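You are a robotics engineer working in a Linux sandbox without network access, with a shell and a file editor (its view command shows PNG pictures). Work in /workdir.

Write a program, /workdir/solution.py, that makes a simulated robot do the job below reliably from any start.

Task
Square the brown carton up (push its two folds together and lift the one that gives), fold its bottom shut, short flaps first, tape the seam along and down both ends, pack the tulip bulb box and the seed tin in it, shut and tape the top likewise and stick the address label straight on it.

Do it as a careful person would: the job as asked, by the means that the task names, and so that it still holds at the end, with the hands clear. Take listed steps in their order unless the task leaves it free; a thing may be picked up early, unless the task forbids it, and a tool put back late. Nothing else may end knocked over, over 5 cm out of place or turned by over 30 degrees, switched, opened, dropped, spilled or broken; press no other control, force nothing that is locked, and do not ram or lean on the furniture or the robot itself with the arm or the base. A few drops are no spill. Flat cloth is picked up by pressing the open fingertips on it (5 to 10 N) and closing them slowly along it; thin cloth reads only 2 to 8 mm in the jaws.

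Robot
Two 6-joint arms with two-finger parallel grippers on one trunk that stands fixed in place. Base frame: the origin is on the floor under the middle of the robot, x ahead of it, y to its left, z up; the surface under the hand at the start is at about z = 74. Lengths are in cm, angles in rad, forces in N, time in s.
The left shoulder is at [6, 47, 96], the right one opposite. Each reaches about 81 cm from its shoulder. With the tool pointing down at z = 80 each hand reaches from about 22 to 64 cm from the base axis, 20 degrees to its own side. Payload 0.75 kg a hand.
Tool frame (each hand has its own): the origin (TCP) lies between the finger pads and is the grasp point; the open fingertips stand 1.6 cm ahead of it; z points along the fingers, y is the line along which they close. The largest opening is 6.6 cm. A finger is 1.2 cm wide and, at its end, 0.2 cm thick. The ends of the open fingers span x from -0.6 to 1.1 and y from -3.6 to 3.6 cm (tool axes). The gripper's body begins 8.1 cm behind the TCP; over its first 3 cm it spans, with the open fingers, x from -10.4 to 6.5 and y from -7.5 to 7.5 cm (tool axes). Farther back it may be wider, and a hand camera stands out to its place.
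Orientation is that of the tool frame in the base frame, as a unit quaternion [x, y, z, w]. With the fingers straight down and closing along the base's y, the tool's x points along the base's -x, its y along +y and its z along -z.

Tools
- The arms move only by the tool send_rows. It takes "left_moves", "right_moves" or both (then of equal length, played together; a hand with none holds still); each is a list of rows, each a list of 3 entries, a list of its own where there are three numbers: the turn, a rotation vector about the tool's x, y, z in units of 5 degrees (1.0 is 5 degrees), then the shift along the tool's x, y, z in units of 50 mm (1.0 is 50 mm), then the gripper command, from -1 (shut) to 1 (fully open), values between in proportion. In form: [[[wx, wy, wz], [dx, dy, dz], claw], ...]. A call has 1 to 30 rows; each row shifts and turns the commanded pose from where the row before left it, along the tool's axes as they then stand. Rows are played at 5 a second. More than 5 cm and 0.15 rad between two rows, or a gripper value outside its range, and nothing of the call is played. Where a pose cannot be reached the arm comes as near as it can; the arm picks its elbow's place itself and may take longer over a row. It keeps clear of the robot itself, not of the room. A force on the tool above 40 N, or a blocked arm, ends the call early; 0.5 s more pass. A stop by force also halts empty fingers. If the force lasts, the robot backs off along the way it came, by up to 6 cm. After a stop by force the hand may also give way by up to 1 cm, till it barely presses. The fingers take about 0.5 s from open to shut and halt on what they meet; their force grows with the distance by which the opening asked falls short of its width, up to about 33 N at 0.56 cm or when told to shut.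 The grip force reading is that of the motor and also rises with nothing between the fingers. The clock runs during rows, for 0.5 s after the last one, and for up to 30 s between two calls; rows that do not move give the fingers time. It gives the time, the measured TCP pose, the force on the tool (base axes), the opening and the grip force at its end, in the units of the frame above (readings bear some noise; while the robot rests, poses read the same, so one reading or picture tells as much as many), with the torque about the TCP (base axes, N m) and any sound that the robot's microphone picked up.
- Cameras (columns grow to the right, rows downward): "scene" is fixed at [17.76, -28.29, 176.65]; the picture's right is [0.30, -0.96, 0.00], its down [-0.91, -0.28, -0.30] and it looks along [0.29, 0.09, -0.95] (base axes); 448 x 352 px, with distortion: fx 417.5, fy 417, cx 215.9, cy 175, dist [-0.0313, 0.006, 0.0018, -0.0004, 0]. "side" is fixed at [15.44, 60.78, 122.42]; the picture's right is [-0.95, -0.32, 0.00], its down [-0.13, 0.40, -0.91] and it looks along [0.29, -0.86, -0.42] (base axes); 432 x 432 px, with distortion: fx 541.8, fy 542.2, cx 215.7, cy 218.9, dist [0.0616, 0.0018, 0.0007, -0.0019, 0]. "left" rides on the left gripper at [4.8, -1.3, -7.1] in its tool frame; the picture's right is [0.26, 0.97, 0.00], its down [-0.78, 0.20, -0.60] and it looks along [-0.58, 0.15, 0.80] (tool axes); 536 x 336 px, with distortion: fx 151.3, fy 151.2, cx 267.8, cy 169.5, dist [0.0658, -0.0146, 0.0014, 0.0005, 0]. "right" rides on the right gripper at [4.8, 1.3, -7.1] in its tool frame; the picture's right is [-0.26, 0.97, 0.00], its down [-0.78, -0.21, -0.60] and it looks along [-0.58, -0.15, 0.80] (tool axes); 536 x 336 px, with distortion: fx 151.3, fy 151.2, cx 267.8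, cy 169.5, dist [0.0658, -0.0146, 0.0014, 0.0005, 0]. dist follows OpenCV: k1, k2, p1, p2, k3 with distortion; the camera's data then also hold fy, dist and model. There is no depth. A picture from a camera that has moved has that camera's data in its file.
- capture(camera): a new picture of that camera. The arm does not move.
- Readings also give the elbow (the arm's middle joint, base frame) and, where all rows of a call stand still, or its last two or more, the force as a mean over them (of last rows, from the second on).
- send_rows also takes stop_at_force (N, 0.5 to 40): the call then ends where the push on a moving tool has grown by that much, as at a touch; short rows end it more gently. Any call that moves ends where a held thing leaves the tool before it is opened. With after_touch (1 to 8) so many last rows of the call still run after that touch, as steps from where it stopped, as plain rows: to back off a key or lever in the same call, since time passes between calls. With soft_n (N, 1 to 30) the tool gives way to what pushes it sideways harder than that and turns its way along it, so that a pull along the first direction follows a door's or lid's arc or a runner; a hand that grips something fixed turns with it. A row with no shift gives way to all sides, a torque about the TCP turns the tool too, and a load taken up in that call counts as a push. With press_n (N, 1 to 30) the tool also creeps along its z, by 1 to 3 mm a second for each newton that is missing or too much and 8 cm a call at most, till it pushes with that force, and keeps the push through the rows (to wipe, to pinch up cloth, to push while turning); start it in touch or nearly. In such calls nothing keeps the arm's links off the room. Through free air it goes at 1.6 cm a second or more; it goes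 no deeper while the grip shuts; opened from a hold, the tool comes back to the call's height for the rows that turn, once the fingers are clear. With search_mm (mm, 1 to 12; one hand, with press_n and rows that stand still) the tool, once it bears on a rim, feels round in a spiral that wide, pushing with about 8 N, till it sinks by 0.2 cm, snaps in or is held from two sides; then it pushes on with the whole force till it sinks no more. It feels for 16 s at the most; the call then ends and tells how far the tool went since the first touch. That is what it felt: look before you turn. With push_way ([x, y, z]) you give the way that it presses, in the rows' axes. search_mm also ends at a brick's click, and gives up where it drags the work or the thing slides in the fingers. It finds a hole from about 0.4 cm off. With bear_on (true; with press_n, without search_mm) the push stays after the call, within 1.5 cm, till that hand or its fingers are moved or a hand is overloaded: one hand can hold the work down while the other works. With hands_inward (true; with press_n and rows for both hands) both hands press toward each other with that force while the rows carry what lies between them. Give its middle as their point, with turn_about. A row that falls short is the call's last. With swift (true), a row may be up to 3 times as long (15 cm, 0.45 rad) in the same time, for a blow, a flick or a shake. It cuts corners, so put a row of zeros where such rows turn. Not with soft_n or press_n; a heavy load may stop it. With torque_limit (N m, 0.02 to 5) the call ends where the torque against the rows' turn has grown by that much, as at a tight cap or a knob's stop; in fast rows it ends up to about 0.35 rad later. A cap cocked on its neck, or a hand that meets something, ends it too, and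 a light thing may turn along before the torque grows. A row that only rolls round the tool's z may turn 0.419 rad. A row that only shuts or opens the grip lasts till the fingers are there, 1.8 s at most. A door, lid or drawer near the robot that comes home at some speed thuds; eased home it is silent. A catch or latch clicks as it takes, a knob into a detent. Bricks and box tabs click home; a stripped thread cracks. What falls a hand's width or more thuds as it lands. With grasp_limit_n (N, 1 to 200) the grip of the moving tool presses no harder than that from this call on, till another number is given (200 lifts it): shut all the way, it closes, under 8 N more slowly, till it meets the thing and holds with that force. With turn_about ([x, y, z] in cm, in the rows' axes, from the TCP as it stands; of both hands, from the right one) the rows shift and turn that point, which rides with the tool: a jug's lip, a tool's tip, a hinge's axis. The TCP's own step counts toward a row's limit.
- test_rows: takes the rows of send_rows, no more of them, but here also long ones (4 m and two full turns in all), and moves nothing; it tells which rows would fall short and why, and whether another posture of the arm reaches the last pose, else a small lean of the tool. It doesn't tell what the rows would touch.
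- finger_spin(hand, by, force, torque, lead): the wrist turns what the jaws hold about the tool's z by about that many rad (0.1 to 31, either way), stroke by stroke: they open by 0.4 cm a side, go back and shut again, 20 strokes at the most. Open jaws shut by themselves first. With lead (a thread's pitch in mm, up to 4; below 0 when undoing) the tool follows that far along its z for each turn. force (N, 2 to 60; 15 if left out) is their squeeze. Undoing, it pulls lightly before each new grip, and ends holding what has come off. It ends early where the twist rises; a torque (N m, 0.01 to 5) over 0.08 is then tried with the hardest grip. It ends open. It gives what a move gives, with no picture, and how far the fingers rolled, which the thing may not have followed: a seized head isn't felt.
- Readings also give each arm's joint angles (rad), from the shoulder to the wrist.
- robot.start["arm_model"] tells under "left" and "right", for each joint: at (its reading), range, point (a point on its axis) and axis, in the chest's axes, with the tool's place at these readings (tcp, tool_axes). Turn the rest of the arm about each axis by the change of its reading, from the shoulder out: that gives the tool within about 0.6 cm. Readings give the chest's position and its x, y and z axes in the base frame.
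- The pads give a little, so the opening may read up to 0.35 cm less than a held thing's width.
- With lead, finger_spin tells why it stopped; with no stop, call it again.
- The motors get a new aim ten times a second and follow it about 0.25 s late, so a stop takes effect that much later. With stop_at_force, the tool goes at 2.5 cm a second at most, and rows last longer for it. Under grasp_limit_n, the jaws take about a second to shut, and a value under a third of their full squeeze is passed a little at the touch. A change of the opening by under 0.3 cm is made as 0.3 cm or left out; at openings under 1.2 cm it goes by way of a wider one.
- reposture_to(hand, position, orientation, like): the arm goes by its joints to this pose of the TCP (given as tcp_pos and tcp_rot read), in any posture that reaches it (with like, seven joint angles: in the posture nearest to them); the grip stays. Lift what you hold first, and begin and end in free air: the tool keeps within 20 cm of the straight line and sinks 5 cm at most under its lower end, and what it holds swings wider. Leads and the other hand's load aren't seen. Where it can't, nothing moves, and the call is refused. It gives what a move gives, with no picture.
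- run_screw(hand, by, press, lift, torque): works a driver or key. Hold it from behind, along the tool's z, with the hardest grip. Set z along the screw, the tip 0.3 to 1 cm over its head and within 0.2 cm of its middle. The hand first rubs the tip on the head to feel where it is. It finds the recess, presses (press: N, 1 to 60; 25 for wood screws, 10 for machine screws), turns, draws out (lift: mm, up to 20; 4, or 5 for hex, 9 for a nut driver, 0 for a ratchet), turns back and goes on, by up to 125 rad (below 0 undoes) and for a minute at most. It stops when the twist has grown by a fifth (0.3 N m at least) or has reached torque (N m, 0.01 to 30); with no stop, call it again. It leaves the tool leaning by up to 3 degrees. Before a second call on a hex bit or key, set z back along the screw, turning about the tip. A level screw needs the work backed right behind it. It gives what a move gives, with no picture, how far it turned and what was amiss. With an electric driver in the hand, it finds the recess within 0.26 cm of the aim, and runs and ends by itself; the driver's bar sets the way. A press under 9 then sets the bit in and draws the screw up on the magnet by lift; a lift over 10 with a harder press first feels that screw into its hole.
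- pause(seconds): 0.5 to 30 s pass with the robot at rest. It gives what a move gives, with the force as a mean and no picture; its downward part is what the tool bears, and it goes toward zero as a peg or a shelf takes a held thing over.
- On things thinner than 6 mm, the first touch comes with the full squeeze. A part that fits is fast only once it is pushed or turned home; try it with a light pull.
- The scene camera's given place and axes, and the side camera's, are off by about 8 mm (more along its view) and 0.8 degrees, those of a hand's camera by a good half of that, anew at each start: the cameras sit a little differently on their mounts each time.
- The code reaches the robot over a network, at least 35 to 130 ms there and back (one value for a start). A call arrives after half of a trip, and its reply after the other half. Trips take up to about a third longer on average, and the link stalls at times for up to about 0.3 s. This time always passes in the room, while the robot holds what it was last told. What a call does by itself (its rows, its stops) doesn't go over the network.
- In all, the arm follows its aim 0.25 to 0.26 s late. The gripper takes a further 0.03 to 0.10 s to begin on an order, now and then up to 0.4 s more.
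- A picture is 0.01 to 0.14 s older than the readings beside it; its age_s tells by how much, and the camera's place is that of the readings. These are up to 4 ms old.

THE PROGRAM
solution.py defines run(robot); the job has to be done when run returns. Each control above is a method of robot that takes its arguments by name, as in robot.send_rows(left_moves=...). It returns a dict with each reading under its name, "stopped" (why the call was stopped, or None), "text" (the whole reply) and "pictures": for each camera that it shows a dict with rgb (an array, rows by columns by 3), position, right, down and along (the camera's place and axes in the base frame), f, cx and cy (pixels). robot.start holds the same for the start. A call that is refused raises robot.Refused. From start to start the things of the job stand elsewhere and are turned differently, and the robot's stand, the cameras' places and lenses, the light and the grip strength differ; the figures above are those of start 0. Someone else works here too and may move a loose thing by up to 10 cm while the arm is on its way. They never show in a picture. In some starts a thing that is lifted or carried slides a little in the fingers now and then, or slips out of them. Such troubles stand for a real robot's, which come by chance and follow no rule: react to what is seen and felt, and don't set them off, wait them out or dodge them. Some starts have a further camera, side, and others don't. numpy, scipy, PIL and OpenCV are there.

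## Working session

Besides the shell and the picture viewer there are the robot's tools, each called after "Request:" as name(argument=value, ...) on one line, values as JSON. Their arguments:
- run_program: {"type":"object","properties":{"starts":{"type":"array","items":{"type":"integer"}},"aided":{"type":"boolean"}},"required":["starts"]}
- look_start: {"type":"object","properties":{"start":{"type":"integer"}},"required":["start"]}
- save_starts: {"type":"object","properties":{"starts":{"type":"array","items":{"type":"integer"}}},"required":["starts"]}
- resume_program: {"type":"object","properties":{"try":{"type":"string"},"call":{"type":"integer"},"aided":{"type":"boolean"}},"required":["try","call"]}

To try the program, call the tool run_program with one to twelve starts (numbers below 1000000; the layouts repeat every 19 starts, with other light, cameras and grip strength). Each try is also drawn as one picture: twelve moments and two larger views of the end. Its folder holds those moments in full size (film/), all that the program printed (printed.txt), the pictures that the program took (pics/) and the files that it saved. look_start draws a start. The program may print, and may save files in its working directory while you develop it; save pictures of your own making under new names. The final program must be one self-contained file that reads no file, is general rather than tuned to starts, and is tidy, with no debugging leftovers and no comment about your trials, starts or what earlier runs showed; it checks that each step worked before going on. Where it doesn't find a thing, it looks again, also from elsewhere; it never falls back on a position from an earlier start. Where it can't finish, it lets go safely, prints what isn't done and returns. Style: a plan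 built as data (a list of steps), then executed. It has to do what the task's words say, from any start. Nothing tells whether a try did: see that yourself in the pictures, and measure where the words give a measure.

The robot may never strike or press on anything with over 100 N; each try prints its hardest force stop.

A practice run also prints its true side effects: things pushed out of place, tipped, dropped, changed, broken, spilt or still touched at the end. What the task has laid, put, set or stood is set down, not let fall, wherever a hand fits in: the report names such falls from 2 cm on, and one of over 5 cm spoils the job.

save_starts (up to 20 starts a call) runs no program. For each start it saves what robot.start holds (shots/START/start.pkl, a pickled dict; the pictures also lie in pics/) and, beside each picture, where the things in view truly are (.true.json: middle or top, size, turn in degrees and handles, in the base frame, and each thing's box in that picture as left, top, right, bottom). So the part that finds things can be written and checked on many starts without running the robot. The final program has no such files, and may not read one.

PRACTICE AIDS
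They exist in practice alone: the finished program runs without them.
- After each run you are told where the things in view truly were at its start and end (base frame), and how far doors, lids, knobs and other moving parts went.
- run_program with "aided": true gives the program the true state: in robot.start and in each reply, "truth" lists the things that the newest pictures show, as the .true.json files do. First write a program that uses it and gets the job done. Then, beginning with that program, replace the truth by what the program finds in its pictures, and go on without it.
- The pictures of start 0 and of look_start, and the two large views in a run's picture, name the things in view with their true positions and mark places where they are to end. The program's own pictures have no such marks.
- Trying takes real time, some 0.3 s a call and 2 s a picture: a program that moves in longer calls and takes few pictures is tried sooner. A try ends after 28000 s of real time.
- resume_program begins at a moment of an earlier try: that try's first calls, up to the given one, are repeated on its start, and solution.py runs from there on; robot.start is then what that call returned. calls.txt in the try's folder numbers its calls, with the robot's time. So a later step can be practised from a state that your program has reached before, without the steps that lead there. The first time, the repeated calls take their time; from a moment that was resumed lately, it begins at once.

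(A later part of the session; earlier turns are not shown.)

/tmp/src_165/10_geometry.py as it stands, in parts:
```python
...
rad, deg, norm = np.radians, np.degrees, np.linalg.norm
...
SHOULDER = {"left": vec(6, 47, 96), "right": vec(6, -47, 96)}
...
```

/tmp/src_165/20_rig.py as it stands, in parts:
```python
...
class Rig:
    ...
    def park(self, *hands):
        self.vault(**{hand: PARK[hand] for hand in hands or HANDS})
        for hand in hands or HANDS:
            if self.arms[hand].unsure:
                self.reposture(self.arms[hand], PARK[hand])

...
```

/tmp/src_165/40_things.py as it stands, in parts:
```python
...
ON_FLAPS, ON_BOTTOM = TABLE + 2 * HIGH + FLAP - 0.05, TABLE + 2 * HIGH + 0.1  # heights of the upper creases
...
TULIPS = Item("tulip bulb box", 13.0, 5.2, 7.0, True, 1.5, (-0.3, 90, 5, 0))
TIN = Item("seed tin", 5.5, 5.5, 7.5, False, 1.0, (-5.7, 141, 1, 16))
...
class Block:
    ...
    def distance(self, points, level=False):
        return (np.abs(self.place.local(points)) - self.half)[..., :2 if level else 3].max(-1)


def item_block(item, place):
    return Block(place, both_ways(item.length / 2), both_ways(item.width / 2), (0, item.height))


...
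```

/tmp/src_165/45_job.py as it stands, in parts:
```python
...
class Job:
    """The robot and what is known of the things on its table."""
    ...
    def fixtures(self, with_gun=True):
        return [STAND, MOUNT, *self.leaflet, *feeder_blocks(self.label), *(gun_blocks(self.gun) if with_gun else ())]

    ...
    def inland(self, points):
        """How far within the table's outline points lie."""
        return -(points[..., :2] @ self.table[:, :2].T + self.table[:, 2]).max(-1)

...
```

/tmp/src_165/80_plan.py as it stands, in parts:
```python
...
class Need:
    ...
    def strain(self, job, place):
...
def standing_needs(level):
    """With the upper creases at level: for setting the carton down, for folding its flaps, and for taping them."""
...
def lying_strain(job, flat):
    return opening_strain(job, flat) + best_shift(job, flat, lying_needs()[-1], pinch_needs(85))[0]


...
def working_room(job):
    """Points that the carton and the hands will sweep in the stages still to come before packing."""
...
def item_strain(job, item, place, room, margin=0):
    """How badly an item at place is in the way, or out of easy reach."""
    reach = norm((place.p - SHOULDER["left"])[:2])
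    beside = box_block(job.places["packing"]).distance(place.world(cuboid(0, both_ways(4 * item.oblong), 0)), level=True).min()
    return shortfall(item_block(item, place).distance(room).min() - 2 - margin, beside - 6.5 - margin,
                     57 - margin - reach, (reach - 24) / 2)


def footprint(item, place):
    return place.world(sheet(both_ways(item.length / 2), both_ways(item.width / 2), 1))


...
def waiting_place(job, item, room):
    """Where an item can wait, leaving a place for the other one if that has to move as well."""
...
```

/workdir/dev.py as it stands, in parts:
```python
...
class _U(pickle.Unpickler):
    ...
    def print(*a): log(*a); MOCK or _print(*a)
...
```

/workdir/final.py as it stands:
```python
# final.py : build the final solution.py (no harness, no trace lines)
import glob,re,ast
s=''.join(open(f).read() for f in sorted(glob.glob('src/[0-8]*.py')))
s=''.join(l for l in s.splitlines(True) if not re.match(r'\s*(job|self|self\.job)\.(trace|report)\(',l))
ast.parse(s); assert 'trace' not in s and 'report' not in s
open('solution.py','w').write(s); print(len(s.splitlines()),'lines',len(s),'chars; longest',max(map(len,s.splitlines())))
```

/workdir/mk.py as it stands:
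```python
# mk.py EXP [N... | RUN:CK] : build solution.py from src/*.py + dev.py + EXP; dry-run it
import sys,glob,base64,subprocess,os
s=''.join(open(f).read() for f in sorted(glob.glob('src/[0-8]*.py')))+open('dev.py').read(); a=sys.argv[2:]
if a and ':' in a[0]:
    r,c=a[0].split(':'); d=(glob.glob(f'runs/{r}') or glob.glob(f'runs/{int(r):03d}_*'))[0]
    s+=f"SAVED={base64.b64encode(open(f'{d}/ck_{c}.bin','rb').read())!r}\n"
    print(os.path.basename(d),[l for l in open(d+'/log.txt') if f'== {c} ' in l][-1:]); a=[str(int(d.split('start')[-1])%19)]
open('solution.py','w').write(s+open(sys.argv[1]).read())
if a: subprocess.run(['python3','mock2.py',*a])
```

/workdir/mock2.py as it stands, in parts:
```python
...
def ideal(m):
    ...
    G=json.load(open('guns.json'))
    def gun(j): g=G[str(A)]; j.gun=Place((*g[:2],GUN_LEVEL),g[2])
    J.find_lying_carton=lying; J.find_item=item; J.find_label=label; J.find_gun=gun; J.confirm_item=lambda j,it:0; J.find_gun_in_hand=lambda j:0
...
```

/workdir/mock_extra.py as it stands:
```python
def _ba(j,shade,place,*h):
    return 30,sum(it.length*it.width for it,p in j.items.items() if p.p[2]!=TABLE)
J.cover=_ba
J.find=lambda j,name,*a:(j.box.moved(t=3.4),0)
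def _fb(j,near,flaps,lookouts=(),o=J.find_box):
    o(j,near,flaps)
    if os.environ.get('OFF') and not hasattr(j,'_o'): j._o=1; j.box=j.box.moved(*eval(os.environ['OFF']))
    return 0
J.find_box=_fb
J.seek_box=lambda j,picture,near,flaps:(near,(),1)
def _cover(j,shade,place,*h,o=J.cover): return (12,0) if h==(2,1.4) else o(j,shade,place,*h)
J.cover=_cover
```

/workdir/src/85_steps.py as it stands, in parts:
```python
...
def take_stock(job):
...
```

```bash
cd /workdir && sed -i 's/g=G\[str(A)\]/g=G[str(int(A)%19)]/' mock2.py && cat > e10.py <<'E'
TRACE=set()
def run(robot):
    job=Job(robot); robot.job=job
    job.trace=lambda *a:0; job.report=lambda *a:0
    job.rig.park(); take_stock(job); out=[]
    out.append('flat %.1f'%lying_strain(job,job.places['flat']))
    for k,l,n in (('bottom',ON_FLAPS,3),('packing',ON_BOTTOM,1),('top',ON_BOTTOM,3)):
        out.append('%s %.1f'%(k[:3],sum(x.strain(job,job.places[k]) for x in standing_needs(l)[:n])))
    for item in (TULIPS,TIN):
        room=working_room(job)
        if item_strain(job,item,job.items[item],room)>0.1:
            g=waiting_place(job,item,room); job.items[item]=g
            o=TIN if item==TULIPS else TULIPS
            out.append('| %s (%d,%d) strain %.1f reach %.1f room %.1f foot %.1f crowd %.1f'%(item.name[:3],*g.p[:2],item_strain(job,item,g,room),norm((g.p-SHOULDER['left'])[:2]),item_block(item,g).distance(room).min(),job.inland(footprint(item,g)).min(),min(b.distance(footprint(item,g),level=True).min() for b in [*job.fixtures(),item_block(o,job.items[o])])))
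    print('GAVE',*out)
E
python3 mk.py e10.py && cat > ms.sh <<'E'
#!/bin/bash
export OMP_NUM_THREADS=1 OPENBLAS_NUM_THREADS=1
a=("$@"); n=$(( ${#a[@]} / 2 ))
python3 mock2.py "${a[@]:0:$n}" > /tmp/m1.txt 2>&1 &
python3 mock2.py "${a[@]:$n}" > /tmp/m2.txt 2>&1; wait; cat /tmp/m1.txt /tmp/m2.txt | sed "s/'//g; s/leaflet \[.*\]))\]//; s/calls //; s/rows //; s/ [0-9]* [0-9]* [0-9]*s {} GAVE//"
E
chmod +x ms.sh; time ./ms.sh 394 $(seq 1007 1025) $(seq 200 219) $(seq 0 18) | cut -c1-190
```

```text
394 flat 2.9 bot 1.6 pac 0.0 top 0.2 | tul (54,16) strain 0.0 reach 57.1 room 7.2 foot 1.4 crowd 7.3 | see (48,8) strain 0.1 reach 57.3 room 3.8 foot 8.9 crowd 2.4
1007 flat 0.5 bot 2.8 pac 0.0 top 0.0 | tul (50,26) strain 0.0 reach 48.8 room 6.8 foot 2.8 crowd 6.0 | see (52,16) strain 0.0 reach 55.5 room 4.6 foot 12.8 crowd 4.6
1008 flat 0.0 bot 2.1 pac 0.0 top 0.0 | tul (50,24) strain 0.0 reach 49.6 room 6.6 foot 4.0 crowd 7.5 | see (50,14) strain 0.0 reach 55.0 room 5.4 foot 14.1 crowd 3.5
1009 flat 15.8 bot 2.3 pac 0.0 top 0.3 | tul (40,26) strain 0.0 reach 40.0 room 5.3 foot 4.2 crowd 4.8 | see (46,16) strain 0.0 reach 50.6 room 5.4 foot 15.1 crowd 3.4
1010 flat 1.0 bot 1.3 pac 0.0 top 0.0 | tul (50,22) strain 0.0 reach 50.6 room 5.8 foot 7.7 crowd 4.1 | see (32,30) strain 0.0 reach 31.1 room 4.7 foot 3.5 crowd 11.5
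1011 flat 0.0 bot 1.8 pac 0.0 top 0.0 | tul (44,30) strain 0.0 reach 41.6 room 4.8 foot 3.7 crowd 3.2 | see (30,30) strain 0.0 reach 29.4 room 4.7 foot 4.6 crowd 3.2
1012 flat 0.0 bot 1.3 pac 0.0 top 0.1 | tul (48,26) strain 0.0 reach 47.0 room 5.4 foot 2.4 crowd 9.3 | see (48,16) strain 0.0 reach 52.2 room 4.8 foot 14.5 crowd 3.1
1013 flat 0.3 bot 1.3 pac 0.0 top 0.0 | tul (38,30) strain 0.0 reach 36.2 room 6.5 foot 3.4 crowd 8.6 | see (24,28) strain 0.0 reach 26.2 room 4.7 foot 3.1 crowd 3.5
1014 flat 1.7 bot 1.9 pac 0.1 top 0.0 | tul (48,26) strain 0.0 reach 47.0 room 4.8 foot 11.4 crowd 4.3 | see (28,34) strain 0.0 reach 25.6 room 6.1 foot 2.8 crowd 7.5
1015 flat 1.2 bot 1.3 pac 0.0 top 0.3 | tul (46,24) strain 0.0 reach 46.1 room 5.5 foot 7.0 crowd 5.8 | see (32,30) strain 0.0 reach 31.1 room 6.2 foot 3.9 crowd 4.7
1016 flat 0.3 bot 1.3 pac 0.0 top 0.0 | tul (48,26) strain 0.0 reach 47.0 room 5.8 foot 3.7 crowd 3.1 | see (28,28) strain 0.0 reach 29.1 room 4.0 foot 3.2 crowd 7.5
1017 flat 1.2 bot 1.3 pac 0.0 top 0.0 | tul (28,30) strain 0.0 reach 27.8 room 5.0 foot 2.8 crowd 2.9 | see (44,28) strain 0.0 reach 42.5 room 5.5 foot 9.4 crowd 4.9
1018 flat 2.4 bot 2.3 pac 0.0 top 0.2 | tul (50,12) strain 0.0 reach 56.2 room 3.8 foot 3.2 crowd 5.9 | see (38,14) strain 2.0 reach 46.0 room 0.6 foot 2.6 crowd 2.6
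1019 flat 0.5 bot 1.3 pac 0.0 top 0.0 | tul (56,26) strain 0.0 reach 54.2 room 12.1 foot 1.9 crowd 2.8 | see (32,30) strain 0.0 reach 31.1 room 6.2 foot 2.2 crowd 10.1
1020 flat 32.3 bot 13.4 pac 1.0 top 22.0 | tul (46,18) strain 0.0 reach 49.4 room 5.8 foot 6.2 crowd 3.3 | see (38,26) strain 0.0 reach 38.3 room 5.0 foot 2.4 crowd 4.0
1021 flat 2.9 bot 1.5 pac 0.0 top 0.1 | tul (50,12) strain 0.0 reach 56.2 room 4.3 foot 8.0 crowd 4.3 | see (44,20) strain 0.0 reach 46.6 room 4.4 foot 2.1 crowd 3.5
1022 flat 0.3 bot 1.3 pac 0.0 top 0.0 | tul (52,32) strain 0.0 reach 48.4 room 5.5 foot 3.6 crowd 9.4 | see (30,30) strain 0.0 reach 29.4 room 4.7 foot 5.6 crowd 9.5
1023 flat 0.4 bot 1.3 pac 0.0 top 0.0 | tul (46,26) strain 0.0 reach 45.2 room 4.4 foot 2.7 crowd 3.6
1024 flat 1.7 bot 1.3 pac 0.6 top 0.0 | tul (52,30) strain 0.0 reach 49.0 room 6.2 foot 7.6 crowd 3.7 | see (26,28) strain 0.0 reach 27.6 room 7.2 foot 3.8 crowd 3.2
1025 flat 0.5 bot 1.3 pac 0.0 top 0.0 | tul (52,26) strain 0.0 reach 50.6 room 4.9 foot 6.4 crowd 3.1
200 flat 1.2 bot 1.3 pac 0.0 top 0.0 | tul (28,30) strain 0.0 reach 27.8 room 5.0 foot 4.7 crowd 2.9 | see (44,28) strain 0.0 reach 42.5 room 5.5 foot 11.2 crowd 4.9
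201 flat 2.4 bot 2.3 pac 0.0 top 0.2 | tul (52,16) strain 0.0 reach 55.5 room 8.2 foot 2.0 crowd 6.5 | see (44,20) strain 0.0 reach 46.6 room 3.8 foot 2.0 crowd 2.8
202 flat 0.5 bot 1.3 pac 0.0 top 0.1 | tul (38,28) strain 0.0 reach 37.2 room 4.6 foot 3.4 crowd 3.8 | see (24,28) strain 0.0 reach 26.2 room 4.7 foot 4.2 crowd 3.5
203 flat 24.7 bot 13.4 pac 1.0 top 22.0 | tul (46,18) strain 0.0 reach 49.4 room 5.8 foot 5.5 crowd 3.3 | see (38,26) strain 0.0 reach 38.3 room 5.0 foot 1.8 crowd 4.0
204 flat 2.9 bot 1.5 pac 0.0 top 0.0 | tul (50,22) strain 0.0 reach 50.6 room 6.1 foot 1.9 crowd 8.4 | see (48,12) strain 0.0 reach 54.7 room 4.8 foot 12.3 crowd 4.5
205 flat 0.3 bot 1.3 pac 0.0 top 0.0 | tul (56,26) strain 0.0 reach 54.2 room 4.1 foot 6.6 crowd 4.3 | see (30,30) strain 0.0 reach 29.4 room 4.7 foot 4.2 crowd 9.5
206 flat 0.4 bot 1.7 pac 0.0 top 0.0 | tul (42,22) strain 0.0 reach 43.8 room 2.7 foot 4.5 crowd 2.7
207 flat 14.6 bot 1.5 pac 0.6 top 0.1 | tul (54,26) strain 0.0 reach 52.4 room 10.1 foot 9.0 crowd 3.0 | see (24,24) strain 0.0 reach 29.2 room 4.1 foot 5.0 crowd 2.9
208 flat 0.5 bot 1.3 pac 0.0 top 0.0 | tul (52,26) strain 0.0 reach 50.6 room 4.9 foot 7.2 crowd 3.1
209 flat 0.3 bot 2.3 pac 0.0 top 0.0 | tul (50,24) strain 0.0 reach 49.6 room 6.8 foot 3.3 crowd 4.9 | see (50,14) strain 0.0 reach 55.0 room 4.6 foot 13.2 crowd 4.6
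210 flat 0.0 bot 1.4 pac 0.0 top 0.0 | tul (50,22) strain 0.0 reach 50.6 room 6.6 foot 2.7 crowd 6.4 | see (48,12) strain 0.0 reach 54.7 room 3.4 foot 13.0 crowd 4.0
211 flat 15.8 bot 2.3 pac 0.0 top 0.3 | tul (40,26) strain 0.0 reach 40.0 room 5.3 foot 6.0 crowd 4.8 | see (46,16) strain 0.0 reach 50.6 room 5.4 foot 16.8 crowd 3.4
212 flat 1.0 bot 1.3 pac 0.0 top 0.0 | tul (50,22) strain 0.0 reach 50.6 room 5.8 foot 8.5 crowd 4.1 | see (32,30) strain 0.0 reach 31.1 room 4.7 foot 2.2 crowd 11.5
213 flat 0.0 bot 1.8 pac 0.0 top 0.0 | tul (44,30) strain 0.0 reach 41.6 room 4.8 foot 5.3 crowd 3.2 | see (30,30) strain 0.0 reach 29.4 room 4.7 foot 5.6 crowd 3.2
214 flat 0.0 bot 1.3 pac 0.0 top 0.0 | tul (50,20) strain 0.0 reach 51.6 room 5.6 foot 11.7 crowd 6.0 | see (34,30) strain 0.0 reach 32.8 room 4.7 foot 3.8 crowd 8.5
215 flat 0.3 bot 1.3 pac 0.0 top 0.0 | tul (38,30) strain 0.0 reach 36.2 room 6.5 foot 3.7 crowd 8.6 | see (24,28) strain 0.0 reach 26.2 room 4.7 foot 2.1 crowd 3.5
216 flat 1.7 bot 1.9 pac 0.1 top 0.0 | tul (48,26) strain 0.0 reach 47.0 room 4.8 foot 13.6 crowd 4.3 | see (28,34) strain 0.0 reach 25.6 room 6.1 foot 4.8 crowd 7.5
217 flat 1.2 bot 1.3 pac 0.0 top 0.3 | tul (46,24) strain 0.0 reach 46.1 room 5.5 foot 7.5 crowd 5.8 | see (32,30) strain 0.0 reach 31.1 room 6.2 foot 4.5 crowd 4.7
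218 flat 0.3 bot 1.3 pac 0.0 top 0.0 | tul (48,26) strain 0.0 reach 47.0 room 5.8 foot 4.2 crowd 3.1 | see (34,30) strain 0.0 reach 32.8 room 4.7 foot 2.4 crowd 3.4
219 flat 1.2 bot 1.3 pac 0.0 top 0.0 | tul (30,30) strain 0.0 reach 29.4 room 4.2 foot 2.8 crowd 3.2 | see (44,28) strain 0.0 reach 42.5 room 5.5 foot 7.0 crowd 3.6
0 flat 0.2 bot 2.3 pac 0.0 top 0.0 | tul (50,26) strain 0.0 reach 48.8 room 6.8 foot 2.9 crowd 6.0 | see (50,16) strain 0.0 reach 53.8 room 4.6 foot 12.9 crowd 4.6
1 flat 0.0 bot 1.7 pac 0.0 top 0.0 | tul (50,24) strain 0.0 reach 49.6 room 6.6 foot 4.4 crowd 7.5 | see (50,14) strain 0.0 reach 55.0 room 5.4 foot 14.6 crowd 3.5
2 flat 15.8 bot 2.3 pac 0.0 top 0.3 | tul (40,26) strain 0.0 reach 40.0 room 5.3 foot 6.8 crowd 4.8 | see (46,16) strain 0.0 reach 50.6 room 5.4 foot 17.3 crowd 3.4
3 flat 1.0 bot 1.3 pac 0.0 top 0.0 | tul (50,22) strain 0.0 reach 50.6 room 5.8 foot 9.0 crowd 4.1 | see (32,30) strain 0.0 reach 31.1 room 4.7 foot 5.0 crowd 11.5
4 flat 0.0 bot 1.8 pac 0.0 top 0.0 | tul (44,30) strain 0.0 reach 41.6 room 4.8 foot 5.2 crowd 3.2 | see (30,30) strain 0.0 reach 29.4 room 4.7 foot 3.8 crowd 3.2
5 flat 0.0 bot 1.3 pac 0.0 top 0.0 | tul (50,20) strain 0.0 reach 51.6 room 5.6 foot 12.0 crowd 6.0 | see (34,30) strain 0.0 reach 32.8 room 4.7 foot 4.2 crowd 8.5
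6 flat 0.3 bot 1.3 pac 0.0 top 0.0 | tul (38,30) strain 0.0 reach 36.2 room 6.5 foot 5.2 crowd 8.6 | see (24,28) strain 0.0 reach 26.2 room 4.7 foot 3.3 crowd 3.5
7 flat 1.7 bot 1.9 pac 0.1 top 0.0 | tul (52,24) strain 0.0 reach 51.4 room 6.3 foot 12.8 crowd 2.9 | see (44,34) strain 0.0 reach 40.2 room 7.1 foot 2.0 crowd 4.7
8 flat 1.2 bot 1.3 pac 0.0 top 0.1 | tul (46,24) strain 0.0 reach 46.1 room 5.5 foot 5.5 crowd 5.8 | see (32,30) strain 0.0 reach 31.1 room 6.2 foot 2.5 crowd 4.7
9 flat 0.3 bot 1.3 pac 0.0 top 0.0 | tul (48,28) strain 0.0 reach 46.1 room 5.6 foot 3.3 crowd 3.3 | see (36,30) strain 0.0 reach 34.5 room 4.7 foot 5.4 crowd 4.3
10 flat 1.2 bot 1.3 pac 0.0 top 0.0 | tul (32,32) strain 0.0 reach 30.0 room 5.3 foot 3.8 crowd 3.5 | see (46,26) strain 0.0 reach 45.2 room 6.3 foot 15.4 crowd 2.9
11 flat 2.4 bot 2.3 pac 0.0 top 0.2 | tul (52,16) strain 0.0 reach 55.5 room 8.2 foot 3.0 crowd 6.5 | see (44,20) strain 0.0 reach 46.6 room 3.8 foot 3.0 crowd 2.8
12 flat 0.5 bot 1.3 pac 0.0 top 0.0 | tul (38,30) strain 0.0 reach 36.2 room 6.6 foot 3.8 crowd 5.7 | see (24,28) strain 0.0 reach 26.2 room 4.7 foot 3.3 crowd 3.5
13 flat 21.7 bot 13.4 pac 1.0 top 22.0 | tul (46,18) strain 0.0 reach 49.4 room 5.8 foot 6.3 crowd 3.3 | see (38,26) strain 0.0 reach 38.3 room 5.0 foot 2.4 crowd 4.0
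14 flat 2.9 bot 1.6 pac 0.0 top 0.2 | tul (52,20) strain 0.0 reach 53.3 room 8.3 foot 3.4 crowd 8.4 | see (48,12) strain 0.0 reach 54.7 room 4.8 foot 11.9 crowd 2.8
15 flat 0.3 bot 1.3 pac 0.0 top 0.0 | tul (52,32) strain 0.0 reach 48.4 room 5.5 foot 3.4 crowd 9.4 | see (30,30) strain 0.0 reach 29.4 room 4.7 foot 5.3 crowd 9.5
16 flat 0.4 bot 2.7 pac 0.0 top 0.0 | tul (50,28) strain 0.0 reach 47.9 room 7.1 foot 2.4 crowd 3.4
17 flat 1.7 bot 2.1 pac 0.6 top 0.0 | tul (32,34) strain 0.0 reach 29.1 room 12.4 foot 2.6 crowd 3.6 | see (24,24) strain 0.0 reach 29.2 room 4.5 foot 2.7 crowd 2.9
18 flat 0.5 bot 1.3 pac 0.0 top 0.0 | tul (52,26) strain 0.0 reach 50.6 room 4.9 foot 8.3 crowd 3.1
real	4m33.819s
user	8m48.903s
sys	0m0.662s
```

```bash
cd /workdir && python3 final.py && python3 unused.py | head -3; rm -rf /tmp/src_166; cp -r src /tmp/src_166; cp solution.py /tmp/solution_166.py; grep -n "def clear_way" -A8 solution.py
```

```text
2664 lines 124635 chars; longest 132
unused defs ['run', '__init__', '__init__', '__init__', '__init__', '__init__', '__init__', '__init__', '__init__', '__init__']
attrs set()
unused in search {'points'}
2394:def clear_way(job, item):
2395-    room = working_room(job)
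2396-    if item_strain(job, item, job.find_item(item), room) > 0.1:
2397-        goal = waiting_place(job, item, room)
2398-        move_item(job, item, goal)
2399-        place = job.find_item(item)
2400-        expect(norm(place.p - goal.p) < 2.5 or item_strain(job, item, place, room) < 1, f"the {item.name} is still in the way")
2401-
2402-
```

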